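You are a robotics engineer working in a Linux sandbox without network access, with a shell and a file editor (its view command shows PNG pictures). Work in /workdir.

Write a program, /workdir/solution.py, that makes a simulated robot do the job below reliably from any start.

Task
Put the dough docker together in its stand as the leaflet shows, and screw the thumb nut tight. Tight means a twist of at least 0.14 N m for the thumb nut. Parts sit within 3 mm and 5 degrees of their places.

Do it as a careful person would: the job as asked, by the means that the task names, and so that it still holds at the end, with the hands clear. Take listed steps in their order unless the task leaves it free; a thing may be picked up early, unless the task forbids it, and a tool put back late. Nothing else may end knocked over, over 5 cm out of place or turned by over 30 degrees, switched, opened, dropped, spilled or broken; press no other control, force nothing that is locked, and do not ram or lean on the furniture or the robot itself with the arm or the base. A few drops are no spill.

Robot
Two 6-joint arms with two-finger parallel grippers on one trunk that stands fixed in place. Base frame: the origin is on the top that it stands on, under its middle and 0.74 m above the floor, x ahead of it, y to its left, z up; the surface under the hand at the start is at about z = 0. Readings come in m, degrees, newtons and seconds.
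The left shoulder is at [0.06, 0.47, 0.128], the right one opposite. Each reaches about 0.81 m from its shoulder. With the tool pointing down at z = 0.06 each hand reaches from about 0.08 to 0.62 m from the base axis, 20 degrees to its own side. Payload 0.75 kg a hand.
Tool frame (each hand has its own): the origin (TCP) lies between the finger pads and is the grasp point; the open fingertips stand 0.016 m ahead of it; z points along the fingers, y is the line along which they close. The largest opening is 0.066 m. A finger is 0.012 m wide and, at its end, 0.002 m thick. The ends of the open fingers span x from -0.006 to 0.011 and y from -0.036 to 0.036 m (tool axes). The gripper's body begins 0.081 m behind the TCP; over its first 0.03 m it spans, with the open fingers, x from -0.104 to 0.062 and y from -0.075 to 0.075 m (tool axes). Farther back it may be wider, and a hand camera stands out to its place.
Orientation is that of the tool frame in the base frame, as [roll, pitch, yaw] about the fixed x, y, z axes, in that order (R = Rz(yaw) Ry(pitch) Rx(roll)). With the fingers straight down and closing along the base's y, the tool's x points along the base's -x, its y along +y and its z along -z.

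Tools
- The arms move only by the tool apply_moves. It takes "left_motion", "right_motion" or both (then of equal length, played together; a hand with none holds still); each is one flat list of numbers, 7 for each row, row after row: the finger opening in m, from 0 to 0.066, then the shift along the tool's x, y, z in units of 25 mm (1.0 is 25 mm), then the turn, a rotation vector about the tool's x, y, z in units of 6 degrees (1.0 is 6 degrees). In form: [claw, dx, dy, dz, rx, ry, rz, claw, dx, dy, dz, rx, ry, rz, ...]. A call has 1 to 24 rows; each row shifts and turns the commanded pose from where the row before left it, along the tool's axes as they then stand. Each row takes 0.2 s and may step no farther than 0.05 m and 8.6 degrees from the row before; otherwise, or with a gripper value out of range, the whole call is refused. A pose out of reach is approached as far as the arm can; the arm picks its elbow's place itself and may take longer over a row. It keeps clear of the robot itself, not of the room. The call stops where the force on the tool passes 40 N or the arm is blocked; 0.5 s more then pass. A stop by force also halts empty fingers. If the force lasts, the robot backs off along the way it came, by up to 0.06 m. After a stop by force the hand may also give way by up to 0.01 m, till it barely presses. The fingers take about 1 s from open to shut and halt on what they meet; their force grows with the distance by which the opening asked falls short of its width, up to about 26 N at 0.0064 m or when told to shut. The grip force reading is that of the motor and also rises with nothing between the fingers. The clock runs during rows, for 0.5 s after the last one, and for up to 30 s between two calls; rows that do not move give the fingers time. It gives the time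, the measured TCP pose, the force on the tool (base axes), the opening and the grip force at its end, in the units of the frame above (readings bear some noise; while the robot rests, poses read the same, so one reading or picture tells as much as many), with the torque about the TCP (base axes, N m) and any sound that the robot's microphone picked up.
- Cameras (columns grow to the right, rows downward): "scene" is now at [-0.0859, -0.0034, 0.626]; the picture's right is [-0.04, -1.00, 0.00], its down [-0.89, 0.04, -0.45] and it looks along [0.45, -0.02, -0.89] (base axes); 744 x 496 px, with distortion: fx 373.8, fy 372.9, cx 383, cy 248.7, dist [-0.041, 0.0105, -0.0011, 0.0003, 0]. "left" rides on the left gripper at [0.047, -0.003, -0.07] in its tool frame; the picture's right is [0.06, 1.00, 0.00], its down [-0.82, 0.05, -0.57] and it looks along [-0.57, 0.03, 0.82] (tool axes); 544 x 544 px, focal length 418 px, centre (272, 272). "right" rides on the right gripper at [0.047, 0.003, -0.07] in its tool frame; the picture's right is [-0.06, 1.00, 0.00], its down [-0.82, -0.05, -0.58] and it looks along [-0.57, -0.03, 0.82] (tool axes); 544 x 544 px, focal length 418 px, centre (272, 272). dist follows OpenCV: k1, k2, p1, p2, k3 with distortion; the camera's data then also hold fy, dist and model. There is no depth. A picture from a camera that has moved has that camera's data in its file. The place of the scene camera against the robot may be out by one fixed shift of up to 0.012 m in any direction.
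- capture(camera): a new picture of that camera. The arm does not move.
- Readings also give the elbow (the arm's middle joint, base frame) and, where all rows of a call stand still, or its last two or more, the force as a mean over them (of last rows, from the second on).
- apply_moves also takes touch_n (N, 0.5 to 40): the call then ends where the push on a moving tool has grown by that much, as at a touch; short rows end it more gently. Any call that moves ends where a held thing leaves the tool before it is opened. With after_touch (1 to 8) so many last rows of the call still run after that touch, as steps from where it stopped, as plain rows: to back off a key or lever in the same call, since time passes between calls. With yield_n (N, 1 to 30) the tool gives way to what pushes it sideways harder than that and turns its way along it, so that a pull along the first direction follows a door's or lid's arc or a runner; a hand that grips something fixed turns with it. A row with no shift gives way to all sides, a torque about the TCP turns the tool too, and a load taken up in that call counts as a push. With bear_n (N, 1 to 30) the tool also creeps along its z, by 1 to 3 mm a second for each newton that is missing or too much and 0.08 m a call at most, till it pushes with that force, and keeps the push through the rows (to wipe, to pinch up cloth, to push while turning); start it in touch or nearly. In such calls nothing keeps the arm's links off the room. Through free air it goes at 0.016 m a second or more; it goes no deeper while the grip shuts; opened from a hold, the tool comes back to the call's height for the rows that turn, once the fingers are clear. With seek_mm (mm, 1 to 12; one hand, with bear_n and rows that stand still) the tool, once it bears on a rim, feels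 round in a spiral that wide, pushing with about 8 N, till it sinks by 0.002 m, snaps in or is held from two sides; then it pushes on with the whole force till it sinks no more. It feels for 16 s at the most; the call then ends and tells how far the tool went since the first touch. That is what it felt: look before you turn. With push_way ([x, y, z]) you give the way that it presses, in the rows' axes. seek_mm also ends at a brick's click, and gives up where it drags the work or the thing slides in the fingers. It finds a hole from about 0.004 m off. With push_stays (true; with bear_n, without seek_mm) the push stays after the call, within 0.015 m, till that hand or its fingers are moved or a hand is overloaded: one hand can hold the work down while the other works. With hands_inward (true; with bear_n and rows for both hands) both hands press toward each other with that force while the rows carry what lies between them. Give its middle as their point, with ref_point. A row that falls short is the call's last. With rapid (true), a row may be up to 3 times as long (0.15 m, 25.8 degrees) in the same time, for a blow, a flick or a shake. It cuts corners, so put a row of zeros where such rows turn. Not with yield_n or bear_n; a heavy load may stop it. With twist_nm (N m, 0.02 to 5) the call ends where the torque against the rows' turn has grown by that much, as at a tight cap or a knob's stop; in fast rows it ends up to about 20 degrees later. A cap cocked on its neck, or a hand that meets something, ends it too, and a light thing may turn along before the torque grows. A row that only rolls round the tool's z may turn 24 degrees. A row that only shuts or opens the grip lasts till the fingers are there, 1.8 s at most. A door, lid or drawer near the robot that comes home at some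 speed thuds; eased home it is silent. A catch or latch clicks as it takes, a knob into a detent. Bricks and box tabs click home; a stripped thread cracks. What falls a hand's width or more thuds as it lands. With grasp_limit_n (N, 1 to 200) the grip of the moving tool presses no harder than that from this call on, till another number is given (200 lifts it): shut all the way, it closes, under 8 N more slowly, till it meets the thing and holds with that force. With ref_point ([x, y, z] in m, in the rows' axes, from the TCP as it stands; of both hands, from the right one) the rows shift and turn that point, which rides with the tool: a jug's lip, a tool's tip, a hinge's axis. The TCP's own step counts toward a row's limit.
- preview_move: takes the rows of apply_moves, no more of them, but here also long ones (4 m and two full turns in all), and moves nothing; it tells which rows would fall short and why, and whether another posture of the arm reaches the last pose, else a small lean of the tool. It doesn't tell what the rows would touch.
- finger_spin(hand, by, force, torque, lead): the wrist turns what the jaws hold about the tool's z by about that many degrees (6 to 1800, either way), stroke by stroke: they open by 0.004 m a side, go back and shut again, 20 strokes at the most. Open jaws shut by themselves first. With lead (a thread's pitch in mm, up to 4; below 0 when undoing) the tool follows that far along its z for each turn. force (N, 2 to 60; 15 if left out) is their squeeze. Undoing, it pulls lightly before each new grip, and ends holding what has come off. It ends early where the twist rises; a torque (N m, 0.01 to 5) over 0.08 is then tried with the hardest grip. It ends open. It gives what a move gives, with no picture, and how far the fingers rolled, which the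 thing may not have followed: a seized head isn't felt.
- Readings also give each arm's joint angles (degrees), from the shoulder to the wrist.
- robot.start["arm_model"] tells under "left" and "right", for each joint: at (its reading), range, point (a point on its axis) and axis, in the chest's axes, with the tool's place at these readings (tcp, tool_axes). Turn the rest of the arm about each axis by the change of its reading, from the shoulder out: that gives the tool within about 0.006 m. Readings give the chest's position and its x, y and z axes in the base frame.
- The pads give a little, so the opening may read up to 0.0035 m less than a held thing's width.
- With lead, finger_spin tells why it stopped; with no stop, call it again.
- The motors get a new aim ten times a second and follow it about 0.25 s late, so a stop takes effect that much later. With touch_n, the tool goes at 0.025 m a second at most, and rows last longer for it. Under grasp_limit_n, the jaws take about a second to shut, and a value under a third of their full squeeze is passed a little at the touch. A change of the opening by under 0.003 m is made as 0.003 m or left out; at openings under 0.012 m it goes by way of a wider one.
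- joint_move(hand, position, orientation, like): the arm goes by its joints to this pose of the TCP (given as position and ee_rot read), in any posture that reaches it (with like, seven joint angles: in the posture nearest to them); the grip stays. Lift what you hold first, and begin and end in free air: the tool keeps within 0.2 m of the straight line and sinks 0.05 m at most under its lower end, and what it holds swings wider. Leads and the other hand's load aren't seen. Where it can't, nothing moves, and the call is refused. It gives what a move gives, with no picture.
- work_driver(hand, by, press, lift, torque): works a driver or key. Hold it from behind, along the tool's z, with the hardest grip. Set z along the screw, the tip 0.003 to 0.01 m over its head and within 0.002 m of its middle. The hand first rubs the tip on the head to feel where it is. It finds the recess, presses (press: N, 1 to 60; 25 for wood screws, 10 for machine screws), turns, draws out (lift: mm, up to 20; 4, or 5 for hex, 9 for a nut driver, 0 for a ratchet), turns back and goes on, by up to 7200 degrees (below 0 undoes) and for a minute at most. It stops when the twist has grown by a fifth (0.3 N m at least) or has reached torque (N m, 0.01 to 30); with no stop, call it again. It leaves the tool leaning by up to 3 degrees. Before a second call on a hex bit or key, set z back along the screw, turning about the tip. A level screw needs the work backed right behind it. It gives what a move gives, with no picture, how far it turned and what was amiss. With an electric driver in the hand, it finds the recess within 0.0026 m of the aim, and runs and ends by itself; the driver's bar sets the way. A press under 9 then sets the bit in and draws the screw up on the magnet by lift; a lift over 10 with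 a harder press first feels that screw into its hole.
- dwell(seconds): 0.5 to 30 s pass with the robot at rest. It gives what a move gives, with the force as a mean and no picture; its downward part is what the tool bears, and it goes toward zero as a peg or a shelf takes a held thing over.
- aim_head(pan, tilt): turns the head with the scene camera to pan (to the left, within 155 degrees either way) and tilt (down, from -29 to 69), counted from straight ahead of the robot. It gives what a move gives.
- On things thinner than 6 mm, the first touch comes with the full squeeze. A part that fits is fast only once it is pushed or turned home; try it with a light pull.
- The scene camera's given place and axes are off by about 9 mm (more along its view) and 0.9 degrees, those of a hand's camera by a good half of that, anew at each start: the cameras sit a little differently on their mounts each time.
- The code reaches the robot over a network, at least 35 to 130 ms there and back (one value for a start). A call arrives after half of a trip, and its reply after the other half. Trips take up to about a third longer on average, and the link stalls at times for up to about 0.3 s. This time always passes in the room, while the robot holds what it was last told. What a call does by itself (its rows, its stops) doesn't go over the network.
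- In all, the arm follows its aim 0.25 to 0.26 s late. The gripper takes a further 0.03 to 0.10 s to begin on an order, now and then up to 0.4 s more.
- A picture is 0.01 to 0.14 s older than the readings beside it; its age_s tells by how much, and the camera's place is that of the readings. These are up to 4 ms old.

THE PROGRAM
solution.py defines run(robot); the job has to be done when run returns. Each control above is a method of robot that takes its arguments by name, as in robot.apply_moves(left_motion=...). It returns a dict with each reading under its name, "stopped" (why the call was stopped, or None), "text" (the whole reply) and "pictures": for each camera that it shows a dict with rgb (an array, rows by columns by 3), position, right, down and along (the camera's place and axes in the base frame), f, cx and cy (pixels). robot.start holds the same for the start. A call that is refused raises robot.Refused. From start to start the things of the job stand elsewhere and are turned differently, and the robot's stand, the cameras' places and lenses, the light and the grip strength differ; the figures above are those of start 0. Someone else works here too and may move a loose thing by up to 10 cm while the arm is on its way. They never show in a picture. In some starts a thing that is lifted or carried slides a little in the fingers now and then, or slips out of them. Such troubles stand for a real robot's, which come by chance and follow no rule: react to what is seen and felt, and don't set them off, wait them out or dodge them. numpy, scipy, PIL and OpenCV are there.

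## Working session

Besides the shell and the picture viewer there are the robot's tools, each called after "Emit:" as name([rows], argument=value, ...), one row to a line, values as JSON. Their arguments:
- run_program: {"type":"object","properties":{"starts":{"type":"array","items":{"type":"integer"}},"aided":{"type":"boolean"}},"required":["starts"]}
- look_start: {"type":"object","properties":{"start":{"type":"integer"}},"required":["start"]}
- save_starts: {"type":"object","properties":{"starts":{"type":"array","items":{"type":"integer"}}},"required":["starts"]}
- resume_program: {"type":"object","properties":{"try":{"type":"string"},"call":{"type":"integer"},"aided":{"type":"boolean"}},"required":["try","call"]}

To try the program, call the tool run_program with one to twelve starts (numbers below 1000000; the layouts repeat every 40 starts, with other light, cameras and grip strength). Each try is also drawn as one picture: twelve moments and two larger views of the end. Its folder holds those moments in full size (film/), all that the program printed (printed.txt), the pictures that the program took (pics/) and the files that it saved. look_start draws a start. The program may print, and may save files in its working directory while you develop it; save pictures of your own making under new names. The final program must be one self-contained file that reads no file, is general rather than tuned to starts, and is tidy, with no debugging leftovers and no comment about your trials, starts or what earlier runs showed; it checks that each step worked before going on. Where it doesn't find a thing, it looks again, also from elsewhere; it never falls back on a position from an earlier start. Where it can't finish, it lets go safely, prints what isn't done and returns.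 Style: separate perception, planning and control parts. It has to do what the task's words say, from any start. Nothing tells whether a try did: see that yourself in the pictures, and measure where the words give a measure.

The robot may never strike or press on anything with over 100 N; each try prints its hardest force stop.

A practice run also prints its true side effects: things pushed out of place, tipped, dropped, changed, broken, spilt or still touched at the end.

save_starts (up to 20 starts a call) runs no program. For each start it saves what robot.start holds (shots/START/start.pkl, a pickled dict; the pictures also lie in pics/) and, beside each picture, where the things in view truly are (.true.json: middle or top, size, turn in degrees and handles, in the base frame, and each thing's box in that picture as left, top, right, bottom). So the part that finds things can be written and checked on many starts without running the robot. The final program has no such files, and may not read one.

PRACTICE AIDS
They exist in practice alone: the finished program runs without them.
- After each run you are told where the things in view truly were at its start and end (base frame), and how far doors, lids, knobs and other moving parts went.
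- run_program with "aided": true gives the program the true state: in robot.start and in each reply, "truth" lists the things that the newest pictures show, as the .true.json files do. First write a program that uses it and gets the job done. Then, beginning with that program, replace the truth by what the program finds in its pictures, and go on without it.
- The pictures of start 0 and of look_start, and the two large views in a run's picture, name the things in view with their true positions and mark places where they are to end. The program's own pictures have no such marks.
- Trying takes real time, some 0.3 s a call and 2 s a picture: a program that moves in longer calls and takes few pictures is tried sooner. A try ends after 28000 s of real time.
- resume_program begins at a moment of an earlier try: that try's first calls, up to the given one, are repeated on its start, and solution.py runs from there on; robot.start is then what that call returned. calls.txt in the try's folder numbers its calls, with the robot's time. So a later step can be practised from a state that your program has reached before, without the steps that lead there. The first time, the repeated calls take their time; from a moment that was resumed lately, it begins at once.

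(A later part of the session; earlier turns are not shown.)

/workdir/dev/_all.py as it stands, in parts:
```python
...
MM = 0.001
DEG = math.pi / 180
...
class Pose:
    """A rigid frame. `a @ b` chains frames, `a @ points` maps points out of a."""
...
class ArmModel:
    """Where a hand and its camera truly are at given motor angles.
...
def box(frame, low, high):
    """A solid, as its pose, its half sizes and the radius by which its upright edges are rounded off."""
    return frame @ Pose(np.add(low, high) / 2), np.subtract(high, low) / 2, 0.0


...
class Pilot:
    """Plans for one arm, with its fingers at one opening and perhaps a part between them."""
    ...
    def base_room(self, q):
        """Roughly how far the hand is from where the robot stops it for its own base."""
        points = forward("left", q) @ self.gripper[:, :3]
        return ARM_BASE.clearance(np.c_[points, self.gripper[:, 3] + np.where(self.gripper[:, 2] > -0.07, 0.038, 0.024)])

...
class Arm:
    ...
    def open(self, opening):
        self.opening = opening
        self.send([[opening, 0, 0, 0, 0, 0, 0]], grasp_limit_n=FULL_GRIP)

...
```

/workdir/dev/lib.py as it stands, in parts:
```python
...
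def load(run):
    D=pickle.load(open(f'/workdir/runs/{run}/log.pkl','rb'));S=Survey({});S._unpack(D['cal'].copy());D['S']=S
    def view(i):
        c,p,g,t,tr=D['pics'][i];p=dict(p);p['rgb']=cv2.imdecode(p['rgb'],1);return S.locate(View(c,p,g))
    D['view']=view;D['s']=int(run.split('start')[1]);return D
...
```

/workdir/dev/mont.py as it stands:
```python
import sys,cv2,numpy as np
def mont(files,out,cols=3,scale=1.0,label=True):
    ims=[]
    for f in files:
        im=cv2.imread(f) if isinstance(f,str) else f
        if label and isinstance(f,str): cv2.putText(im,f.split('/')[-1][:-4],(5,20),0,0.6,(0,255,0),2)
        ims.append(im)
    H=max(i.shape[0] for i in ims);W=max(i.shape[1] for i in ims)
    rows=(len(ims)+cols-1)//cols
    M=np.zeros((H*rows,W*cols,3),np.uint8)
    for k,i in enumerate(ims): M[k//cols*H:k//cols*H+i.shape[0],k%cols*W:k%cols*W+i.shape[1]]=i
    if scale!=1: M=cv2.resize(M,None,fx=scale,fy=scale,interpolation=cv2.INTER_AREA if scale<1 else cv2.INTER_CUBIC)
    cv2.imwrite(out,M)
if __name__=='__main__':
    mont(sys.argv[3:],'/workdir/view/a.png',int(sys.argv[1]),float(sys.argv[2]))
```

```bash
cd /workdir/dev; cat src/80_job*
```

```text
# =============================================================================
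# Control: the job
# =============================================================================

ATTEMPTS = 12                                        # for each part
CLOSE_VIEW = 0.15
LEAST_SUPPORT = {WHEEL: 0.42, RING: 0.55, BUSH: 0.55, NUT: 0.42}
LEAST_STACKED_SUPPORT = {WHEEL: 0.42, RING: 0.42, BUSH: 0.34, NUT: 0.55}
AT_PART = within(0.001, 0.0007, 2)
OVER_TIP = within(0.0005, 0.004, 1.5)
ALONG_AXLE = within(0.0004, 0.0015, 1.5)
ROUND_NUT = within(0.0006, 0.002, 1.2)
TWIST_AIM = 0.185                                    # N m: well over tight, too little to wring the frame out of its stand


class Job:
    def __init__(self, robot):
        self.robot = robot
        self.bench, self.arms = None, {}
        self.in_hand = {}
        self.tips = {}
        self.nut_heights = []
        self.tried = []

    # ---- getting about

    def pilot(self, arm, solids=None):
        held = self.in_hand.get(arm.hand)
        return Pilot(arm.model, solids or self.bench.solids(), arm.gap if held else max(arm.gap, arm.opening), held)

    def back_off(self, arm, pilot=None):
        """Leave a tight place along a straight line."""
        pilot = pilot or self.pilot(arm)
        room = pilot.clearance(arm.q)
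        if room < TRAVEL_MARGIN / 2:
            arm.glide(pilot.way_out(arm.pose, margin=min(0.0, room) - 0.002) or arm.pose.shifted(0.03 * EZ))
        if not arm.in_step:
            arm.synchronise()

    def try_travel(self, arm, pilot, goal, onwards=()):
        route = pilot.route(arm.q, goal)
        if route is None or not arm.allows(route + list(onwards)):
            say('  no route' if route is None else '  not allowed', arm.hand, (goal / DEG).round())  # DEV
            return False
        arm.follow(route)
        return True

    def travel(self, arm, goals, solids=None):
        """Go to the first of some postures to which there is a way."""
        pilot = self.pilot(arm, solids)
        self.back_off(arm, pilot)
        if not any(self.try_travel(arm, pilot, goal) for goal in itertools.islice(goals, 10)):
            raise Setback(f"the {arm.hand} arm finds no way")

    def approach(self, arm, options):
        """Go to the free end of the first of some visits to which there is a way; gives that visit or None."""
        pilot = self.pilot(arm)
        self.back_off(arm, pilot)
        for visit in itertools.islice(options, 30):
            if self.try_travel(arm, pilot, arm.model.motors(visit.free), [arm.model.motors(visit.tool)]):
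                return visit
        return None

    def park(self):
        for arm in self.arms.values():
            if np.abs(arm.q - PARKED).max() > 3 * DEG:
                self.travel(arm, [PARKED])

    def scene_view(self):
        picture = self.robot.capture(camera="scene")["pictures"]["scene"]
        PICS.append(('scene', picture, 0, NOW[0].get('time_s'), None))  # DEV
        return View("scene", picture)

    def scan(self):
        self.park()
        self.bench.update(self.bench.survey.locate(self.scene_view()))

    # ---- getting ready

    def find_bench(self):
        """Find the fixtures, turning the head if they don't show at once."""
        view = View("scene", self.robot.start["pictures"]["scene"])
        for pan, tilt in ((0, 62), (0, 52), (20, 60), (-20, 60), (None, None)):
            places = find_fixtures(view)
            if places:
                survey = Survey(places)
                survey.fit([view], (6, 3))
                return Bench(survey)
            if pan is not None:
                self.robot.aim_head(pan=pan, tilt=tilt)
                view = self.scene_view()
        raise Setback("the stand and the boards are not to be seen")

    def survey_views(self, arm, targets, count):
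        """Look at some points of the table from widely differing postures."""
        solids = self.bench.solids() + [box(Pose(), (-1, -1, 0), (1, 1, 0.03))]
        pilot = self.pilot(arm, solids)
        for q in survey_postures(pilot, targets, arm.q, count):
            if self.attempt(self.try_travel, arm, pilot, q):
                yield arm.look()

    def set_up(self):
        """Find the bench, and measure the errors of the arms and cameras against it."""
        self.bench = self.find_bench()
        survey = self.bench.survey
        self.arms = {hand: Arm(self.robot, hand, survey) for hand in HANDS}
        for arm in self.arms.values():
            self.try_travel(arm, self.pilot(arm), PARKED)
            arm.synchronise()
        views = []
        for count in (9, 13):
            for arm, board in zip(self.arms.values(), ("blue", "yellow")):
                corners = np.array(list(itertools.product((-0.35, 0.35), (-0.35, 0.35), [0]))) * SLABS[board]
                views += self.survey_views(arm, [*(survey.frame(board) @ corners), self.bench.stand @ (0, 0.05, 0)], count)
                self.park()
            agreement = survey.calibrate(views + [self.scene_view()])
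            say('cal', {h: round(float(a), 2) for h, a in agreement.items()}, len(views))  # DEV
            rec('cal', x=survey._pack())  # DEV
            if min(agreement.values()) > 0.7:
                return
        raise Setback("the cameras' pictures do not agree on where things are")

    # ---- finding and taking a part

    def search(self, kind):
        """Look for a part all over the table with the hand cameras."""
        say('SEARCH', kind.name)  # DEV
        for arm in self.arms.values():
            side = 1 if arm.hand == "left" else -1
            targets = [np.array([x, side * y, 0]) for x in (0.02, 0.14, 0.27) for y in (0.03, 0.18, 0.34)]
            arm.open(MAX_GAP)
            for view in self.survey_views(arm, targets, 12):
                spots = self.bench.candidates(view, Plan(view).spots(kind))
                if spots:
                    self.park()
                    return spots[0]
            self.park()
        self.bench.false_spots.clear()
        raise Setback(f"no {kind.name} is to be found")

    def inspect(self, arm, spot):
        """The exact pose of a part, from two close views."""
        kind, point, views, points = spot.kind, spot.pose.p, [], []
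        arm.opening = open_for(kind)
        for _ in range(2):
            self.travel(arm, viewpoints(self.pilot(arm), point, arm.q, CLOSE_VIEW, [view.pose.p - point for view in views]))
            views.append(arm.look())
            points += [p for p in [spot_near(views[-1], kind, point)] if p is not None]
            point = points[0] if points else point
        part = measure_part(views, kind, point, self.bench.survey.floor)
        say('inspect', arm.hand, mm(part.pose.p), 'off', mm(part.pose.p - spot.pose.p), 'tilt %.0f s%.2f' % (part.tilt / DEG, part.support), len(points))  # DEV
        rec('inspect', kind=kind.name, pose=part.pose, support=part.support, spot=spot.pose.p)  # DEV
        if part.support < LEAST_SUPPORT[kind]:
            self.bench.false_spots.append((kind, spot.pose.p))
            raise Setback(f"there is no {kind.name} where one seemed to lie")
        return part

    def check_held(self, arm, view):
        """Measure anew how the part lies in the hand."""
        before = self.in_hand[arm.hand]
        held = find_held(view, before)
        say('  held', desc(held), 'gap', mm(arm.gap))  # DEV
        rec('held', kind=held.kind.name, pose=held.pose, before=before.pose, support=held.support, gap=arm.gap)  # DEV
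        if held.support < LEAST_SUPPORT[held.kind] or not fits_gap(held.kind, arm.gap):
            raise Setback(f"the {held.kind.name} does not sit well in the fingers")
        self.in_hand[arm.hand] = held
        return held

    def take(self, arm, part, visit):
        """From the free end of a visit, look once more, go in, pinch the part and lift it."""
        kind = part.kind
        now = find_again(arm.look(), part)
        say('  again', mm(now.pose.p - part.pose.p), 's%.2f' % now.support)  # DEV
        rec('again', kind=kind.name, pose=now.pose, before=part.pose, support=now.support)  # DEV
        if now.support < LEAST_SUPPORT[kind]:
            raise Setback(f"the {kind.name} is no longer where it was")
        goal = now.pose @ part.pose.inv @ visit.tool
        arm.glide(goal.shifted(0.004 * unit(visit.free.p - visit.tool.p)))
        arm.settle(goal, PINCH, AT_PART, 3)
        short = (arm.pose @ PINCH - goal @ PINCH)[2]
        if 0.0015 < short < 0.005:                   # the fingertips have met the board
            say('  met board', mm(short))  # DEV
            goal = goal.shifted(EZ * (short + 0.0005))
        arm.settle(goal, PINCH, AT_PART, 3)
        if np.linalg.norm(goal @ PINCH - arm.pose @ PINCH) > 0.003:
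            raise Setback(f"the fingers did not get round the {kind.name}")
        expected = Part(kind, arm.pose.inv @ now.pose)
        arm.grip(GENTLE_GRIP)
        say('  gap', mm(arm.gap), 'expect', desc(expected))  # DEV
        if not fits_gap(kind, arm.gap):
            raise Setback(f"the fingers missed the {kind.name}")
        arm.grip(WHEEL_GRIP if kind is WHEEL else FULL_GRIP)
        expected.pose.p[1] = 0
        self.in_hand[arm.hand] = expected
        arm.glide(visit.free)

    def lay_down(self, arm):
        """Set the part in the hand on a clear spot of a board."""
        held = self.in_hand[arm.hand]
        spots = clear_spots(self.bench, arm.model, held.kind, arm.pose.p * (1, 1, 0))[:24:3]
        fingers = Pilot(arm.model, self.bench.solids(), arm.gap + 0.005)
        visit = self.approach(arm, lay_downs(fingers, held, spots, arm.q))
        if visit is None:
            raise Setback(f"there is no place to lay the {held.kind.name} down")
        say('lay down', mm(visit.tool @ held.pose.p), 'tilt %.0f' % (Part(held.kind, visit.tool @ held.pose).tilt / DEG))  # DEV
        arm.glide(visit.tool.shifted(0.003 * EZ))
        arm.settle(visit.tool, held.pose.p, within(0.003, 0.0012, 4), 3)
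        self.let_go(arm)
        arm.glide(visit.free)

    def let_go(self, arm):
        held = self.in_hand.pop(arm.hand)
        arm.open(open_for(held.kind))

    def tip_for(self, arm):
        """Where this arm last found the axle's tip, or where the stand's place puts it."""
        return self.bench.stand @ self.tips.get(arm.hand, AXLE_TIP)

    def grasp_options(self, arm, part):
        """Sets of grasps, each with whether it suits the axle; the later ones only serve to move a part."""
        def pilot(opening, padding):
            return Pilot(arm.model, self.bench.solids(part.pose.p, padding), opening)

        wide, narrow = pilot(open_for(part.kind), 0.003), pilot(min(MAX_GAP, 2 * part.kind.radius + 0.01), -0.002)
        at_axle = Pilot(arm.model, standing_solids(self.bench.survey), 2 * part.kind.radius)
        leans = threadable_leans(at_axle, part.kind, self.tip_for(arm), self.bench.stand)
        yield True, wide, grasps(wide, part, leans, arm.q)
        yield True, narrow, grasps(narrow, part, leans, arm.q)
        yield False, narrow, grasps(narrow, part, ALL_LEANS, arm.q)
        yield False, narrow, grasps(narrow, part, ALL_LEANS, arm.q, SLANTS, 0.0055)

    def approach_part(self, arm, part):
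        """Go to the start of a grasp not yet tried; gives it and whether it suits the axle, or None."""
        for suits_axle, pilot, options in self.grasp_options(arm, part):
            arm.opening = pilot.gap
            visit = self.approach(arm, (option for option in options if not any(map(option.resembles, self.tried))))
            if visit:
                say('  grasp', suits_axle, mm(pilot.gap), (arm.q / DEG).round())  # DEV
                self.tried.append(visit)
                return visit, suits_axle
        return None

    def fetch(self, kind):
        """Take a part in a grasp that suits the axle, and give the arm; or move one to a better place, and give None."""
        self.scan()
        spot = self.bench.easiest(kind) or self.search(kind)
        say('=====', len(self.bench.mounted), kind.name, mm(spot.pose.p), 's%.2f' % spot.support, 'loose', len(self.bench.loose))  # DEV
        self.bench.troublesome.append(spot.pose.p)
        for arm in sorted(self.arms.values(), key=lambda a: np.linalg.norm(a.pose.p - spot.pose.p)):
            if next(viewpoints(self.pilot(arm), spot.pose.p, arm.q, CLOSE_VIEW), None) is None:
                continue
            part = self.inspect(arm, spot)
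            self.bench.loose = [part if other is spot else other for other in self.bench.loose]
            grasp = self.approach_part(arm, part)
            if grasp:
                visit, suits_axle = grasp
                self.take(arm, part, visit)
                self.bench.loose = [other for other in self.bench.loose if other is not part]
                self.check_held(arm, arm.look())
                self.tried.clear()
                if suits_axle:
                    return arm
                self.lay_down(arm)
                return None
            self.park()
        self.tried.clear()
        raise Setback(f"neither hand can take the {kind.name}")

    # ---- threading

    def go_to_axle(self, arm):
        """Bring the part in the hand beside the axle's tip; gives the attitude that it is to go on in, and lookouts."""
        held, tip = self.in_hand[arm.hand], self.tip_for(arm)
        pilot = self.pilot(arm)
        self.back_off(arm, pilot)
        for attitude in threading_attitudes(self.pilot(arm, standing_solids(self.bench.survey)), held, tip, self.bench.stand):
            level = on_tip(held, tip, attitude)
            lookouts = tip_lookouts(pilot, arm.view, held, tip, level)
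            if lookouts and self.try_travel(arm, pilot, arm.model.motors(lookouts[0]), [arm.model.motors(level)]):
                say('at axle', (arm.q / DEG).round(), [mm((l.inv @ tip)).round() for l in lookouts[:2]])  # DEV
                return attitude, lookouts
        raise Setback(f"the {held.kind.name} cannot be brought to the axle like this")

    def sight_tip(self, arm, lookouts):
        """Look for the axle's tip until two findings agree; gives it or None."""
        guess = self.tip_for(arm)
        findings = [guess] if arm.hand in self.tips else []
        for lookout in lookouts:
            if np.linalg.norm(lookout.p - arm.pose.p) > 0.008:
                arm.glide(lookout)
            view = arm.look()
            self.check_held(arm, view)
            tip, clarity = find_tip(view, guess, 0.007)
            say('  tip', mm(tip - self.bench.stand @ AXLE_TIP), '%.1f' % clarity)  # DEV
            rec('tip', tip=tip, guess=guess, clarity=clarity)  # DEV
            if clarity > 5:
                if any(np.linalg.norm(tip - other) < 0.0015 for other in findings):
                    self.tips[arm.hand] = self.bench.stand.inv @ tip
                    return tip
                findings.append(tip)
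        return None

    def lower(self, arm, level, depth):
        """Lower the part in the hand onto the axle in short steps; gives how far it got past the tip."""
        point = self.in_hand[arm.hand].pose.p

        def sunk():
            return (level @ point - arm.pose @ point)[2]

        arm.glide(level.shifted(0.011 * EZ))
        arm.settle(level.shifted(0.007 * EZ), point, OVER_TIP)
        arm.nudge(level.shifted(0.0025 * EZ), point, ALONG_AXLE)
        say('  hover', mm(level @ point - arm.pose @ point))  # DEV
        stalls = 0
        while sunk() < depth - 0.003 and stalls < 2:
            before = sunk()
            arm.nudge(level.shifted(-min(depth, before + 0.007) * EZ), point, ALONG_AXLE)
            say('  down', mm(level @ point - arm.pose @ point), arm.reply[arm.hand + '_contact_force'])  # DEV
            stalls += sunk() < before + 0.002
        return sunk()

    def thread(self, arm):
        """Put the part in the hand on the axle and let it go; gives True."""
        kind = self.in_hand[arm.hand].kind
        for _ in range(4):
            attitude, lookouts = self.go_to_axle(arm)
            tip = self.sight_tip(arm, lookouts)
            if tip is None:
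                self.tips.pop(arm.hand, None)
                self.scan()
                continue
            level = on_tip(self.in_hand[arm.hand], tip, attitude)
            depth = min(THREADING_DEPTH, tip[2] - self.bench.stack_top - 0.002)
            try:
                self.lower(arm, level, depth)
                held = self.check_held(arm, arm.look())
                offset = arm.pose @ held.pose.p - EZ * kind.height / 2 - tip
                say('  on', mm(offset))  # DEV
                if np.hypot(*offset[:2]) < 0.004 and offset[2] < (0.001 if kind is NUT else -0.009):
                    self.let_go(arm)
                    return True
            finally:
                if arm.hand in self.in_hand and not fits_gap(kind, arm.gap):
                    self.let_go(arm)
                arm.glide(arm.pose.shifted(EZ * (level.p[2] + LOOK_HEIGHT - arm.pose.p[2])))
        raise Setback(f"the {kind.name} does not go on the axle")

    def is_on_axle(self, arm, kind):
        """Whether a part lies on top of the stack, as seen from up to three sides."""
        seat = self.seat_for(arm, kind)
        solids = self.bench.solids() + [part_solid(Part(kind, seat), 0.002)]
        sights = [EZ]
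        for _ in range(3):
            self.travel(arm, viewpoints(self.pilot(arm, solids), seat.p, arm.q, CLOSE_VIEW + 0.01, sights), solids)
            view = arm.look()
            part = find_stacked(view, kind, seat)
            say('stack', mm(part.pose.p - seat.p), 's%.2f' % part.support, 'sight %.0f' % (angle_between(view.pose.p - seat.p, EZ) / DEG))  # DEV
            rec('stack', kind=kind.name, seat=seat, pose=part.pose, support=part.support, n=len(self.bench.mounted))  # DEV
            if part.support > LEAST_STACKED_SUPPORT[kind]:
                return True
            sights.append(view.pose.p - seat.p)
        return False

    def seat_for(self, arm, kind):
        """Where this arm is to expect the next part on the axle."""
        seat = self.bench.seat(kind).shifted((self.tip_for(arm) - self.bench.stand @ AXLE_TIP) * (1, 1, 0))
        return seat.shifted(EZ * (THREAD_LENGTH - self.nut_sunk)) if kind is NUT else seat

    # ---- setbacks

    def attempt(self, step, *arguments):
        """Carry out a step; after a setback, tidy up and give None."""
        try:
            return step(*arguments)
        except Setback as setback:
            print(f"Setback: {setback}.")
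            say('SETBACK', setback)  # DEV
            self.recover()
            return None

    def recover(self):
        """Put down what is still held, open the fingers and withdraw."""
        for arm, step in itertools.product(self.arms.values(), (self.put_back, self.release, self.back_off)):
            try:
                step(arm)
            except Setback as setback:
                print(f"While withdrawing: {setback}.")
                say('SETBACK in recovery', setback)  # DEV

    def put_back(self, arm):
        if arm.hand in self.in_hand and arm.gap > 0.004:
            self.lay_down(arm)

    def release(self, arm):
        self.in_hand.pop(arm.hand, None)
        if arm.opening == 0:
            arm.open(min(MAX_GAP, max(arm.gap + 0.012, 0.036)))

    # ---- screwing

    @property
    def nut_sunk(self):
        return self.nut_heights[0] - self.nut_heights[-1] if self.nut_heights else 0.0

    def screwing_arm(self):
        """The arm that can stand most nearly upright over the nut, and its tool's pose there."""
        solids, centre = standing_solids(self.bench.survey), self.bench.seat(NUT).p + EZ * THREAD_LENGTH
        options = {arm: screwing_pose(Pilot(arm.model, solids, open_for(NUT)), centre) for arm in self.arms.values()}
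        if not any(options.values()):
            raise Setback("neither hand can turn the nut")
        arm = min((arm for arm in options if options[arm]), key=lambda a: options[a][0])
        say('screw', arm.hand, 'lean %.1f' % (options[arm][0] / DEG))  # DEV
        return arm, options[arm][1]

    def see_nut(self, arm, expected):
        nut = find_stacked(arm.look(), NUT, expected)
        say('nut', mm(nut.pose.p), 'tilt %.1f s%.2f' % (nut.tilt / DEG, nut.support))  # DEV
        rec('nut', pose=nut.pose, support=nut.support)  # DEV
        if nut.support < LEAST_STACKED_SUPPORT[NUT]:
            raise Setback("the nut is not where it was on the axle")
        return nut.pose

    def grip_nut(self, arm, centre, attitude):
        goal = Pose(centre - attitude @ NUT_GRIP, attitude)
        if np.linalg.norm(goal.p - arm.pose.p) > 0.008:
            arm.glide(goal.shifted(0.004 * EZ))
        arm.settle(goal, NUT_GRIP, ROUND_NUT)
        if np.hypot(*(arm.pose @ NUT_GRIP - centre)[:2]) > 0.002:
            raise Setback("the fingers did not get round the nut")
        arm.grip(FULL_GRIP)
        if not fits_gap(NUT, arm.gap):
            raise Setback("the fingers missed the nut")

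    def wind_up(self, arm, friction):
        """Turn on in small steps until the twist is as aimed for or rises no more; gives the twist that was reached."""
        twists = []
        while len(twists) < 16 and (len(twists) < 5 or max(twists[-3:]) > max(twists[:-3]) + 0.005):
            arm.roll(1.2 * DEG, 1.2 * DEG)
            twists.append(arm.steady_twist() - friction)
            say('    wind %.3f' % twists[-1], (arm.q / DEG).round(1), arm.reply[arm.hand + '_contact_force'], arm.reply[arm.hand + '_ft_torque'], mm(arm.gap), [(t['centre'], t['yaw'], t['tilt']) for t in arm.reply.get('truth', []) if 'nut' in t['name']])  # DEV
            if twists[-1] > TWIST_AIM:
                break
        say('  wind up', np.round(twists, 2), 'grip', arm.reply[arm.hand + '_finger_force'])  # DEV
        return max(twists)

    def stroke(self, arm, friction):
        """Turn the gripped nut for one stroke or until it resists; gives the twist that was reached."""
        step = (6 if self.nut_sunk < 0.65 * THREAD_LENGTH else 3.5) * DEG
        while True:
            left = STROKE - STROKE_START - clockwise(arm.hand) * arm.q[5]
            if left < 10 * DEG or arm.roll(left, step, twist_nm=0.1):
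                return 0.0
            twist = self.wind_up(arm, friction)
            if twist > 0.7 * TIGHT:
                return twist

    def screw(self, arm, tool):
        """Screw the nut down by strokes of the last joint and tighten it; gives the twist."""
        nut = self.seat_for(arm, NUT)
        self.park()
        arm.opening = open_for(NUT)
        self.travel(arm, [arm.model.motors(tool.shifted(0.04 * EZ), JOINT_LEEWAY)],
                    self.bench.solids() + [part_solid(Part(NUT, nut), 0.002)])
        friction = arm.wrist_friction()
        try:
            for _ in range(20):
                arm.roll(-STROKE_START - clockwise(arm.hand) * arm.q[5], 24 * DEG)
                nut = self.see_nut(arm, nut)
                self.nut_heights.append(nut.p[2])
                self.grip_nut(arm, nut.p, tool.R)
                if len(self.nut_heights) > 2 and self.nut_sunk < 0.001:      # the thread has not taken yet
                    say('  press')  # DEV
                    arm.glide(arm.pose.shifted(-0.002 * EZ))
                twist = self.stroke(arm, friction)
                say('  stroke', (arm.q / DEG).round(1), 'gap', mm(arm.gap), 'twist %.2f' % twist, 'sunk', mm(self.nut_sunk))  # DEV
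                seated = self.nut_sunk > 0.55 * THREAD_LENGTH
                if twist and not seated:                                     # cross-threaded: undo it
                    arm.roll(-STROKE_START - 15 * DEG - clockwise(arm.hand) * arm.q[5], 8 * DEG)
                arm.open(open_for(NUT))
                if seated and twist > 1.15 * TIGHT:
                    self.see_nut(arm, nut)
                    return twist
            raise Setback("the nut does not come tight")
        finally:
            arm.open(open_for(NUT))
            arm.glide(arm.pose.shifted(0.04 * EZ))

    # ---- the whole

    def mount(self, kind):
        """Get one more part onto the axle."""
        for _ in range(ATTEMPTS):
            arm = self.attempt(self.fetch, kind)
            if arm:
                threaded = self.attempt(self.thread, arm)
                seen = self.attempt(self.is_on_axle, arm, kind)
                if seen or threaded and not self.lies_about(kind):
                    return
        raise Setback(f"the {kind.name} could not be put on")

    def lies_about(self, kind):
        """Whether as many parts of a kind lie loose as before one was taken."""
        self.scan()
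        say('COUNT', [round(spot.support, 2) for spot in self.bench.loose if spot.kind is kind])  # DEV
        return kind is NUT or sum(spot.kind is kind for spot in self.bench.loose) >= self.bench.still_needed(kind)

    def fit_nut(self):
        """Put the nut on and screw it tight, starting anew if it comes off; gives the twist."""
        self.mount(NUT)
        for _ in range(4):
            arm, tool = self.screwing_arm()
            twist = self.attempt(self.screw, arm, tool)
            if twist:
                return twist
            if self.nut_sunk < 0.002 and not self.attempt(self.is_on_axle, arm, NUT):
                self.nut_heights.clear()
                self.mount(NUT)
        raise Setback("the nut could not be screwed tight")

    def assemble(self):
        self.set_up()
        for kind in LEAFLET_ORDER[:-1]:
            self.mount(kind)
            self.bench.mounted.append(kind)
        twist = self.fit_nut()
        self.bench.mounted.append(NUT)
        print(f"The docker is put together; the nut was tightened with {twist:.2f} N m.")


def run(robot):
    job = Job(robot)
    try:
        job.assemble()
    except Setback as setback:
        say('GAVE UP', setback)  # DEV
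        job.recover()
        missing = LEAFLET_ORDER[len(job.bench.mounted):] if job.bench else LEAFLET_ORDER
        print(f"Not finished: {setback}. Still to be fitted: {', '.join(kind.name for kind in missing)}.")
    job.attempt(job.park)
```

```bash
cd /workdir/dev; cat t27.py; cat exp/e6.py; cat ev.py
```

```text
from lib import *
rng=np.random.default_rng(0)
for run in ('022_start95','022_start109','022_start114'):
    D=load(run);r=[r for r in D['rec'] if r['tag']=='inspect'][-1];kind=[k for k in KINDS if k.name==r['kind']][0]
    part=Part(kind,Pose(*r['pose']));S=D['S'];B=Bench(S);m=S.arms['right'];out=[]
    pil=Pilot(m,B.solids(),2*kind.radius+0.008);pil2=Pilot(m,B.solids(),kind.height+0.005)
    for R in Rotation.random(400000,random_state=1).as_matrix():
        if R[2,2]>-0.4 or R[0,2]>-0.5: continue
        sk=abs(math.asin(R[:,1]@part.pose.axis))/DEG
        if 32<sk<65: continue
        face=sk>60
        p=part.pose.p-R@(PINCH+(0,0,(kind.radius-0.001)*face))
        q=m.motors(Pose(p,R))
        if q is None: continue
        P=pil2 if face else pil
        c=P.clearance(q)
        if c>-0.006: out.append((P.base_room(q)/MM,c/MM,sk,R[2,1],R[2,0],*(q/DEG)))
    out=np.array(out);print(run,len(out))
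    for lo,hi,cm in ((0,3,-3),(3,12,-3),(12,22,-3),(22,32,-3),(0,12,-6),(12,32,-6),(65,91,-3),(65,91,-6)):
        o=out[(out[:,2]>=lo)&(out[:,2]<hi)&(out[:,1]>cm)]
        if len(o): print('  skew',lo,hi,'clear>',cm,'n',len(o),'best',o[o[:,0].argmax()].round(1))
def _run(robot):
    job=Job(robot);job.set_up();B=job.bench
    def hard(spot):
        p=spot.pose.p
        edge=min(np.max(np.abs(B.survey.frame(n).inv@p)[:2]-np.array(SLABS[n][:2])/2) for n in ('blue','yellow'))
        return (p[0]<0.025)*(0.1-p[0])+(edge>-0.003)*(0.03+0.03*(spot.kind is NUT)+0.02*(spot.kind is WHEEL))
    fails=0
    for n in range(6):
        job.scan()
        spot=max(B.loose,key=hard)
        if hard(spot)<=0 or fails>2 or NOW[0]['time_s']>330: break
        B.easiest=lambda kind:min((s for s in B.loose if s.kind is kind),key=lambda s:np.linalg.norm(s.pose.p-spot.pose.p),default=None)
        scan=job.scan;job.scan=lambda:None
        def step():
            arm=job.fetch(spot.kind)
            if arm: job.lay_down(arm)
            return True
        fails+=not job.attempt(step)
        job.scan=scan
    job.attempt(job.park)
import sys,glob,re
# one line per fetch
only=len(sys.argv)>2 and sys.argv[2]
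for f in sorted(glob.glob(f'/workdir/runs/{int(sys.argv[1]):03d}_*/say.txt')):
    txt=open(f).read();last=None
    for blk in re.split(r'\n(?=\d+ #\d+ =====)',txt)[1:]:
        L=blk.split('\n');g=lambda k:[re.sub(r'\s+',' ',l.split(k,1)[1]).strip() for l in L if k in l]
        if only=='F' and not any('False' in x for x in g(' grasp ')): continue
        if only=='S' and not g('SETBACK'): continue
        ins=g('inspect');ex=g('expect');he=g(' held ');gap=g('  gap ')
        s='%s %s | %s %s%s | %s | ag %s | %s %s | %s | %s | %s'%(f.split('/')[-2][9:],L[0].split()[1],re.sub(r'\s+',' ',L[0].split('=====')[1]).split('] ')[0].strip()[:30],
          ins[-1].split('tilt')[1][:4] if ins else '','',(g(' grasp ') or [''])[-1].replace('. ',' ')[:44],(g('again') or [''])[-1],gap[0].split()[0] if gap else '',
          ex[0].split('lean')[1].split(' s')[0].replace('roll','') if ex else '',he[0].replace('lean','').replace('roll','') if he else '',(g('lay down') or [''])[-1][-8:],'; '.join(x[-34:] for x in g('SETBACK'))) if True else ''
        key=s.split('|')[1]+s.split('|')[-1]
        if key!=last: print(s)
        last=key
```

```bash
cd /workdir/dev; cat src/70_control*; grep -n "not allowed\|no route\|SETBACK\|=====\|inspect" ../runs/022_start95/say.txt | head -30; cat lib.py
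```

```text
# =============================================================================
# Control
# =============================================================================

TRAVEL_SPEED = 0.17
GENTLE_GRIP, WHEEL_GRIP, FULL_GRIP = 7, 16, 200      # N


def within(across, height, degrees):
    """Tolerances for a pose: level, upright and in attitude."""
    return np.r_[across, across, height, [degrees * DEG] * 3]


class Setback(Exception):
    """A step that did not work out."""


def rows_between(start, poses, gap):
    """The rows of a move through some poses, in the robot's own units."""
    rows = []
    for a, b in zip([start] + poses, poses):
        step = a.inv @ b
        rows.append([gap, *(step.p / 0.025), *(rotvec(step.R) / (6 * DEG))])
    return rows


def flattened(rows):
    return [float(value) for row in rows for value in row]


def subdivided(hand, start, postures, step, turn):
    """More postures along the same way, so that the tool makes no longer step than those given."""
    path = []
    for a, b in zip([start] + postures, postures):
        poses = [forward(hand, a + share * (b - a)) for share in np.linspace(0, 1, 7)]
        pace = max(max(np.linalg.norm(v.p - u.p) / step, np.linalg.norm(rotvec(u.R.T @ v.R)) / turn)
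                   for u, v in zip(poses, poses[1:]))
        count = int(6 * pace) + 1
        path += [a + (k + 1) / count * (b - a) for k in range(count)]
    return path


class Slack:
    """How far each joint's command has to lead it, backwards and forwards, before it moves."""

    PER_LOAD = np.array([[0, -0.245, -0.17, -0.8, -0.3, 0], [0, -0.09, -0.02, -0.8, -0.3, 0]]) * DEG

    def __init__(self, hand):
        self.hand = hand
        self.direction = np.zeros(6)
        self.unloaded = np.array([[-0.12, -0.8, -0.3, -0.1, -0.15, -0.1], [0.12, 0.4, 0.3, 0.1, 0.15, 0.1]]) * DEG

    def leads(self, q):
        return self.unloaded + self.PER_LOAD * gravity_torques(self.hand, q)

    def command(self, q, change):
        backwards, forwards = self.leads(q)
        return q + np.where(change > 2e-4, forwards, np.where(change < -2e-4, backwards, (backwards + forwards) / 2))

    def learn(self, command, q, change):
        errors = command - q - self.leads(q)
        for way, moved in enumerate((change < -0.15 * DEG, change > 0.15 * DEG)):
            self.unloaded[way] += np.where(moved, 0.35 * np.clip(errors[way], -0.5 * DEG, 0.5 * DEG), 0)
            self.direction[moved] = 2 * way - 1


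class Arm:
    """Moves one arm and takes its pictures. Poses are true ones, postures are motor angles."""

    def __init__(self, robot, hand, survey):
        self.robot, self.hand, self.survey = robot, hand, survey
        self.slack = Slack(hand)
        self.opening, self.view = MAX_GAP, None
        self.note(robot.start)
        self.aim, self.in_step = self.reading, False
        self.picture_shift = robot.start["pictures"][hand]["position"] - (self.reading @ CAMERA_MOUNT[hand]).p

    @property
    def model(self):
        return self.survey.arms[self.hand]

    @property
    def pose(self):
        return self.model.tool(self.q)

    def note(self, reply):
        turn = Rotation.from_euler("xyz", reply[self.hand + "_ee_rot"], degrees=True).as_matrix()
        self.reading = Pose(reply[self.hand + "_position"], turn)
        self.q = inverse(self.hand, self.reading)
        self.gap = reply[self.hand + "_finger_gap"]
        self.twist = -float(self.reading.axis @ reply[self.hand + "_ft_torque"])
        self.reply = NOW[0] = reply  # DEV

    def call(self, control, **arguments):
        try:
            reply = control(**arguments)
        except self.robot.Refused as refusal:
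            self.aim, self.in_step = self.reading, False
            raise Setback(f"a move of the {self.hand} arm was refused: {refusal}") from refusal
        self.note(reply)
        return reply

    def send(self, rows, **options):
        """Play some rows; gives False if they ended at a rising twist, as asked for."""
        for first in range(0, len(rows), 24):
            reply = self.call(self.robot.apply_moves, **{self.hand + "_motion": flattened(rows[first:first + 24])}, **options)
            if reply["stopped"] or "out of reach" in reply["text"]:
                self.aim, self.in_step = self.reading, "is now the measured one" in (reply["stopped"] or "")
                if "twist_nm" in options and "torque grew" in reply["text"]:
                    return False
                raise Setback(f"the {self.hand} arm was stopped: {reply['stopped'] or 'out of reach'}")
        return True

    def commands(self, postures, speed):
        """The postures that the arm passes row by row, and those that it has to be told for that."""
        path = subdivided(self.hand, self.q, postures, 0.2 * speed, 7.5 * DEG)
        led = [self.slack.command(b, b - a) for a, b in zip([self.q] + path, path)]
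        return path, subdivided(self.hand, inverse(self.hand, self.aim), led, 0.047, 8.3 * DEG)

    def allows(self, postures):
        """Whether the robot itself finds all these postures in reach and clear of its own body."""
        commands = self.commands(postures, TRAVEL_SPEED)[1]
        poses = [forward(self.hand, q) for q in commands[:-12][::len(commands) // 12 + 1] + commands[-12:]]
        rows = rows_between(self.aim, poses, self.opening)
        try:
            return "fall short" not in self.robot.preview_move(**{self.hand + "_motion": flattened(rows)})["text"]
        except self.robot.Refused:
            return False

    def follow(self, postures, speed=TRAVEL_SPEED):
        """Pass through some postures, leading each joint by its slack."""
        path, commands = self.commands(postures, speed)
        poses = [forward(self.hand, q) for q in commands]
        rows, before = rows_between(self.aim, poses, self.opening), self.q
        self.aim = poses[-1]
        self.send(rows)
        last_change = path[-1] - ([before] + path)[-2]
        self.slack.learn(commands[-1], self.q, np.where(last_change * (self.q - before) > 0, self.q - before, 0))
        LOG.append((self.hand, self.reply['time_s'], before, path[-1], commands[-1], self.q, speed, len(rows)))  # DEV

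    def synchronise(self):
        """Make the robot's commanded pose the one that is kept here."""
        angles = Rotation.from_matrix(self.aim.R).as_euler("xyz", degrees=True)
        self.call(self.robot.joint_move, hand=self.hand, position=flattened([self.aim.p]), orientation=flattened([angles]))
        self.in_step = True

    def glide(self, goal, speed=0.06):
        """Go to a pose along a straight line."""
        path = [self.model.motors(pose, JOINT_LEEWAY) for pose in poses_between(self.pose, goal)]
        if path[-1] is None:
            raise Setback(f"the {self.hand} arm cannot reach that far")
        self.follow([q for q in path if q is not None], speed)

    def roll(self, angle, step, **options):
        """Turn the last joint alone, clockwise as seen from the wrist."""
        count = max(1, math.ceil(abs(angle) / step - 1e-6))
        self.aim = self.aim @ Pose(R=rot(EZ * angle))
        return self.send([[self.opening, 0, 0, 0, 0, 0, angle / count / (6 * DEG)]] * count, **options)

    def steady_twist(self):
        first = self.twist
        self.call(self.robot.dwell, seconds=0.5)
        return (first + self.twist) / 2

    def wrist_friction(self):
        """The twist that is read while the last joint turns clockwise in free air."""
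        twists = []
        for _ in range(5):
            self.roll(1.2 * DEG, 1.2 * DEG)
            twists.append(self.steady_twist())
        say('friction', np.round(twists, 3))  # DEV
        return max(0.0, np.mean(twists[1:]))

    def miss(self, goal, point, tolerance):
        """How far a point of the tool and its attitude are from a goal, in units of their tolerances."""
        return np.r_[goal @ point - self.pose @ point, rotvec(goal.R @ self.pose.R.T)] / tolerance

    def nudge(self, goal, point, tolerance, speed=0.03):
        """One short step to a goal, with the coarse shoulder and elbow only where they do more good than harm."""
        axes, joints, _ = chain(self.hand, self.q)
        effect = np.c_[np.cross(axes, self.pose @ point - joints), axes].T / tolerance[:, None]
        miss, options = self.miss(goal, point, tolerance), []
        for used in itertools.product((1,), (0, 1), (0, 1), (1,), (1,), (1,)):
            J = effect * used
            change = np.linalg.solve(J.T @ J + np.eye(6) * 100, J.T @ miss)
            if np.all((self.q + change < JOINT_HIGH + 0.3 * DEG) | (change < 0)) or not options:
                scatter = np.where(change * self.slack.direction > 0, 0.08, 0.2) * DEG * used
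                options.append((np.sum((J @ change - miss) ** 2) + np.sum((effect * scatter) ** 2), change))
        self.follow([self.q + min(options, key=lambda option: option[0])[1]], speed)

    def settle(self, goal, point, tolerance, tries=5):
        for _ in range(tries):
            if np.abs(self.miss(goal, point, tolerance)).max() < 1:
                break
            self.nudge(goal, point, tolerance)
            say('  settle', (self.miss(goal, point, tolerance) * tolerance / np.r_[[MM] * 3, [DEG] * 3]).round(1))  # DEV
        return np.abs(self.miss(goal, point, tolerance)).max() < 2

    def open(self, opening):
        self.opening = opening
        self.send([[opening, 0, 0, 0, 0, 0, 0]], grasp_limit_n=FULL_GRIP)

    def grip(self, force):
        self.opening = 0.0
        self.send([[0.0, 0, 0, 0, 0, 0, 0]], grasp_limit_n=force)

    def look(self):
        self.call(self.robot.dwell, seconds=0.5)
        picture = dict(self.robot.capture(camera=self.hand)["pictures"][self.hand])
        picture["position"] = picture["position"] - self.picture_shift
        self.view = self.survey.locate(View(self.hand, picture, self.gap))
        PICS.append((self.hand, picture, self.gap, self.reply['time_s'], self.reply.get('truth')))  # DEV
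        return self.view


LOG, PICS, NOW, REC = [], [], [{}], []  # DEV
def say(*a): open('say.txt', 'a').write(' '.join(map(str, ('%.0f' % NOW[0].get('time_s', 0), '#%d' % (len(PICS) - 1)) + a)) + '\n')  # DEV
def mm(v): return (np.asarray(v) / MM).round(1)  # DEV
def desc(p): return 'p%s lean %.1f roll %.1f s%.2f' % (mm(p.pose.p), math.atan2(p.pose.axis[0], -p.pose.axis[2]) / DEG, math.asin(p.pose.axis[1]) / DEG, p.support)  # DEV
def rec(tag, **k): REC.append(dict(tag=tag, pic=len(PICS) - 1, t=NOW[0].get('time_s'), **{n: (v.p, v.R) if isinstance(v, Pose) else v for n, v in k.items()}))  # DEV
2:101 #19 ===== 0 pin wheel [-19.  275.5  14. ] s0.42 loose 12
3:114 #21 inspect left [-17.1 273.9  13.2] off [ 1.9 -1.6 -0.8] tilt 24 s0.82 2
12:138 #24 ===== 0 spacer ring [ -29.5 -308.    14. ] s0.60 loose 12
13:146 #26 inspect right [ -29.2 -306.9   12.5] off [ 0.3  1.1 -1.5] tilt 37 s0.87 2
14:146 #26   not allowed right [ 71.  -7. 151.  40.  68.  41.]
15:146 #26   not allowed right [ 72.  -5. 149.  38.  69.  32.]
16:146 #26   not allowed right [ 70.  -8. 152.  41.  67.  30.]
17:146 #26   not allowed right [ 69. -10. 153.  42.  67.  51.]
18:146 #26   not allowed right [ 71.  -6. 150.  39.  69.  20.]
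19:146 #26   not allowed right [ 69.  -9. 153.  42.  67.  18.]
20:146 #26   not allowed right [ 68. -13. 156.  44.  66.  60.]
21:146 #26   not allowed right [ 75. -32. 152.  39.  74.  83.]
22:146 #26   not allowed right [  72.   -9.  151.   40.   68. -137.]
23:146 #26   not allowed right [  71.  -10.  152.   41.   68. -149.]
24:146 #26   not allowed right [  71.  -12.  153.   42.   67. -127.]
25:146 #26   not allowed right [  72.    1.  145.   38.   76. -161.]
26:146 #26   not allowed right [  69.  -14.  155.   44.   67. -118.]
27:146 #26   not allowed right [  69.   -1.  148.   40.   73. -163.]
28:146 #26   not allowed right [  72.   -7.  150.   39.   70. -158.]
29:146 #26   not allowed right [  70.  -11.  154.   42.   68. -160.]
30:155 #26 SETBACK neither hand can take the spacer ring
31:155 #27 ===== 0 spacer ring [ -29.5 -308.    14. ] s0.60 loose 12
32:163 #29 inspect right [ -29.1 -307.    12.5] off [ 0.4  1.  -1.5] tilt 36 s0.85 2
33:163 #29   not allowed right [ 70.  -7. 151.  40.  68.  40.]
34:163 #29   not allowed right [  71.   -8.  151.   40.   69. -139.]
35:163 #29   not allowed right [ 69.  -8. 152.  41.  67.  39.]
36:163 #29   not allowed right [ 72.  -5. 149.  38.  70.  41.]
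37:163 #29   not allowed right [ 71.  -6. 150.  39.  69.  30.]
38:163 #29   not allowed right [ 68.  -9. 153.  42.  67.  27.]
39:163 #29   not allowed right [ 72.  -4. 148.  38.  71.  53.]
import glob,pickle,json,sys,time
sys.path.insert(0,'/workdir/dev')
_src=''.join(open(f).read() for f in sorted(glob.glob('/workdir/dev/src/*.py')))
open('/workdir/dev/_all.py','w').write(_src)
from _all import *
import _all
from mont import mont
np.set_printoptions(precision=4,suppress=True,linewidth=170)
def bgr(v,g=1.0): return (255*(np.clip(v.image[:,:,::-1],0,255)/255)**g).astype(np.uint8).copy()
def dots(im,px,c=(0,255,0),k=1):
    for p in np.asarray(px).reshape(-1,2):
        if abs(p).max()<5000: cv2.circle(im,(int(((p[0]+0.5)*k-0.5)*16),int(((p[1]+0.5)*k-0.5)*16)),14,c,-1,cv2.LINE_AA,4)
def truth(s): return json.load(open(f'/workdir/shots/{s%40}/pics/000_scene.true.json'))['things']
def start(s): return pickle.load(open(f'/workdir/shots/{s}/start.pkl','rb'))
def true_parts(s):
    T=truth(s);out=[]
    S=true_survey(s)
    for t in T:
        k=[k for k in KINDS if k.name==t['name']]
        if not k: continue
        c=np.array(t['centre']);R=rot(EZ*t['yaw']*DEG)
        if t['tilt']>3:
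            best=None
            for n in ('blue','yellow'):
                F=S.frame(n);l=F.inv@c;h=np.array(SLABS[n][:2])/2
                d=np.abs(l[:2])-h;i=np.argmax(d)
                if best is None or d[i]<best[0]: best=(d[i],F.R[:,i]*np.sign(l[i]))
            R=rot(np.cross(EZ,best[1])*t['tilt']*DEG)@R
        out.append(Part(k[0],Pose(c,R)))
    return out
def true_survey(s):
    cal=pickle.load(open('/workdir/dev/scene_cal.pkl','rb'));S=Survey({});S._unpack(cal[s%40].copy());T=truth(s)
    for n in ('blue','yellow','stand','leaflet'):
        t=[t for t in T if n in t['name']]
        if t:
            t=t[0];yaw=wrap(t['yaw']*DEG+math.pi/2,math.pi)
            S.places[n]=np.r_[np.array(t['centre'][:2])-(heading(yaw)[:2]*0.0965 if n=='leaflet' else 0),yaw]
    return S
def load(run):
    D=pickle.load(open(f'/workdir/runs/{run}/log.pkl','rb'));S=Survey({});S._unpack(D['cal'].copy());D['S']=S
    def view(i):
        c,p,g,t,tr=D['pics'][i];p=dict(p);p['rgb']=cv2.imdecode(p['rgb'],1);return S.locate(View(c,p,g))
    D['view']=view;D['s']=int(run.split('start')[1]);return D
def runs(n): return sorted((r.split('/')[-1] for r in glob.glob(f'/workdir/runs/{n:03d}_start*')),key=lambda r:int(r.split('start')[1]))
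def draw_part(v,part,camera=None,r=60,k=2,text=''):
    fr=(camera or v.pose).inv@part.pose;c=v.pixels(fr.p)
    im=cv2.resize(cv2.getRectSubPix(bgr(v),(2*r,2*r),tuple(map(float,c))),None,fx=k,fy=k,interpolation=cv2.INTER_CUBIC)
    for o,col in ((silhouette,(0,255,0)),(face_lines,(255,0,255))):
        px=v.pixels(fr@o(part.kind,fr.inv.p)[0]);dots(im,px[v.sees(px)]-c+r-0.5,col,k)
    cv2.putText(im,text,(2,12),0,0.42,(0,0,0),3);cv2.putText(im,text,(2,12),0,0.42,(255,255,255),1)
    return im
```

```bash
cd /workdir/dev; head -c 1200 exp/e4.py; echo ------; head -c 1500 exp/e5.py; echo -----; cat exp/common.py build.py; ls ../runs | sed 's/_start.*//' | uniq -c | tr '\n' ' '; grep -rhi "short" ../runs/*/printed.txt | cut -c1-300 | sed 's/[0-9]\+/N/g' | sort | uniq -c | sort -rn | head -8
```

```text
def run(robot):
    R=[]
    try:
        S,A,V=setup(robot);parts=rough_parts(S,V[-1]);arm=A['left'];rng=np.random.default_rng(int(abs(arm.q[1])*1e6))
        wheels=[p for p in parts if p.kind is WHEEL];kind=WHEEL
        VAR=[dict(lean=30,phase=0.5,x=3.5,force=200),dict(lean=30,phase=0.5,x=3.5,force=7),dict(lean=15,phase=0.5,x=3.5,force=7),dict(lean=15,phase=0.5,x=3.5,force=200),
             dict(lean=30,phase=0,x=2,force=7),dict(lean=30,phase=0,x=2,force=200),dict(lean=15,phase=0,x=3,force=14),dict(lean=0,phase=0.5,x=3.5,force=14)]
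        order=list(rng.permutation(8))+list(rng.permutation(8))
        for n,vi in enumerate(order):
            var=VAR[vi]
            for p in list(wheels[n%len(wheels):]+wheels[:n%len(wheels)]):
                solids=ground_solids(S)+standing_solids(S,0.02)+[part_solid(o,0.003) for o in parts if o is not p]
                P=Pilot(arm.model,solids,0.066);arm.opening=0.066
                if not hasattr(p,'v'):
                    travel(arm,P,viewpoints(P,p.pose.p,arm.q,0.15));p.v=arm.look()
                    c=max(Plan(p.v).spots(kind),key=lambda o:o.support-5*np.linalg.norm(o.pose.p-p.pose.p))
                    m=measure_part([p.v],kind,------
def run(robot):
    rng=np.random.default_rng(int(abs(robot.start['left_position'][0])*1e4))
    S=Survey({});out=[]
    arms={h:Arm(robot,h,S) for h in HANDS}
    for h in ('left','right'):
        a=arms[h];a.follow([np.array([55,-12,92,0,100,0])*DEG]);a.synchronise()
        n=0
        while n<(450 if h=='left' else 150):
            p=np.array([rng.uniform(-0.07,0.15),rng.uniform(0.2,0.38)*(1 if h=='left' else -1),rng.uniform(0.012,0.07)])
            az=rng.uniform(0,2*math.pi);lean=rng.uniform(15,72)*DEG
            R=rot(heading(az)*lean)@tool_attitude(rng.uniform(0,2*math.pi),0)
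            if abs(R[2,1])>0.45: continue
            q=inverse(h,Pose(p-R@PINCH,R))
            if q is None or not(np.all(q>np.array([20,-50,25,-170,5,-175])*DEG) and np.all(q<np.array([76,68,179,170,130,175])*DEG)) or q[2]<135*DEG: continue
            n+=1
            q1=q.copy();q1[1]=-15*DEG;q1[2]=100*DEG
            path=[a.q+(q1-a.q)*s for s in np.linspace(0.1,1,10)]+[q1+(q-q1)*s for s in np.linspace(0,1,13)[1:]]
            rows=rows_between(a.aim,[forward(h,x) for x in path],0.05)
            try: t=robot.preview_move(**{h+'_motion':flattened(rows)})['text']
            except robot.Refused as e: t='REF '+str(e)
            out.append((h,q,t))
    pickle.dump((out,robot.start['arm_model']),open('prev.pkl','wb'))
-----
import pickle, time, os, traceback
np.set_printoptions(precision=4,suppress=True,linewidth=170)
def dump(**extra):
    small=[(c,{k:(cv2.imencode('.png',v)[1] if k=='rgb' else v) for k,v in p.items()},g,t,tr) for c,p,g,t,tr in PICS]
    cal=[r['x'] for r in REC if r['tag']=='cal']
    pickle.dump(dict(log=LOG,pics=small,rec=REC,cal=cal[-1] if cal else None,**extra),open('log.pkl','wb'))
_run=run
def run(robot):
    try: _run(robot)
    except Exception: say('CRASH',traceback.format_exc());print('CRASH')
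    say('END cpu %.0f'%time.process_time());dump()
import glob,sys
src=''.join(open(f).read() for f in sorted(glob.glob('/workdir/dev/src/*.py')))
if sys.argv[1]=='final':
    src=''.join(l for l in src.splitlines(True) if not l.rstrip().endswith('# DEV')).rstrip()+'\n'
else:
    src+='\n'+open('/workdir/dev/exp/common.py').read()+'\n'+open(f'/workdir/dev/exp/{sys.argv[1]}.py').read()
compile(src,'solution.py','exec')
open('/workdir/solution.py','w').write(src);print(len(src.splitlines()),'lines')
      1 003       1 004       1 005       1 006       2 007       1 008       2 009       4 010      12 011       2 012       1 013       1 014       1 015       1 016       8 017       4 018      12 019       2 020      12 021      12 022       9 [-N.N, -N.N, N.N] N right hand would fall short: row N, N, N (row N: the arm would meet the robot's body; short by N.N m and N.N degrees; no clear posture reaches the last pose from here)
      8 [-N.N, -N.N, N.N] -N right hand would fall short: row N, N, N (row N: the arm would meet the robot's body; short by N.N m and N.N degrees; no clear posture reaches the last pose from here)
      4 [N.N, -N.N, N.N] N right hand would fall short: row N, N (row N: the arm would meet the robot's body; short by N.N m and N.N degrees; no clear posture reaches the last pose from here)
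      4 [N.N, -N.N, N.N] N right hand would fall short: row N (row N: the arm would meet the robot's body; short by N.N m and N.N degrees; no clear posture reaches the last pose from here)
      3 [N.N, -N.N, N.N] N right hand would fall short: row N, N (row N: the arm would meet the robot's body; short by N.N m and N.N degrees; no clear posture reaches the last pose from here; it does with the tool turned by [N.N, N.N, N.N] degrees about the base axes)
      3 [N.N, -N.N, N.N] -N right hand would fall short: row N, N (row N: the arm would meet the robot's body; short by N.N m and N.N degrees; no clear posture reaches the last pose from here)
      3 [-N.N, -N.N, N.N] N right hand would fall short: row N, N, N, N (row N: the arm would meet the robot's body; short by N.N m and N.N degrees; no clear posture reaches the last pose from here)
      3 [-N.N, -N.N, N.N] N right hand would fall short: row N, N (row N: the arm would meet the robot's body; short by N.N m and N.N degrees; no clear posture reaches the last pose from here)
```

```bash
cd /workdir/dev; cat > t28.py <<'E'
from lib import *
rows=[]
for f in glob.glob('/workdir/runs/020_*/prev.pkl'):
    out,am=pickle.load(open(f,'rb'))
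    P=Pilot(ArmModel('left'),[box(Pose(),(-2,-2,-1),(2,2,0))],0.05)
    for h,q,t in out:
        rows.append((P.base_room(q)/MM,'short' in t,*(q/DEG)))
R=np.array(rows);print(len(R))
for lo in range(-30,40,5):
    s=R[(R[:,0]>=lo)&(R[:,0]<lo+5)&(R[:,2]<75.5)];print(lo,len(s),s[:,1].mean().round(2) if len(s) else '')
print(R[(R[:,0]>10)&(R[:,1]>0)&(R[:,2]<75.5)][:20].round(0))
E
python3 t28.py
```

```text
1200
-30 43 0.98
-25 57 0.98
-20 57 0.98
-15 69 0.94
-10 72 0.69
-5 57 0.74
0 56 0.39
5 45 0.18
10 61 0.07
15 69 0.01
20 56 0.0
25 40 0.0
30 42 0.0
35 33 0.0
[[ 19.   1.  73. -26. 157.  22.  47. 165.]
 [ 11.   1.  54. -14. 155.  40.  48.  84.]
 [ 10.   1.  44.   2. 154.  62.  62.  61.]
 [ 11.   1.  42. -17. 159.  72.  46.  61.]
 [ 10.   1.  31. -28. 161.  52.  47.  65.]]
```

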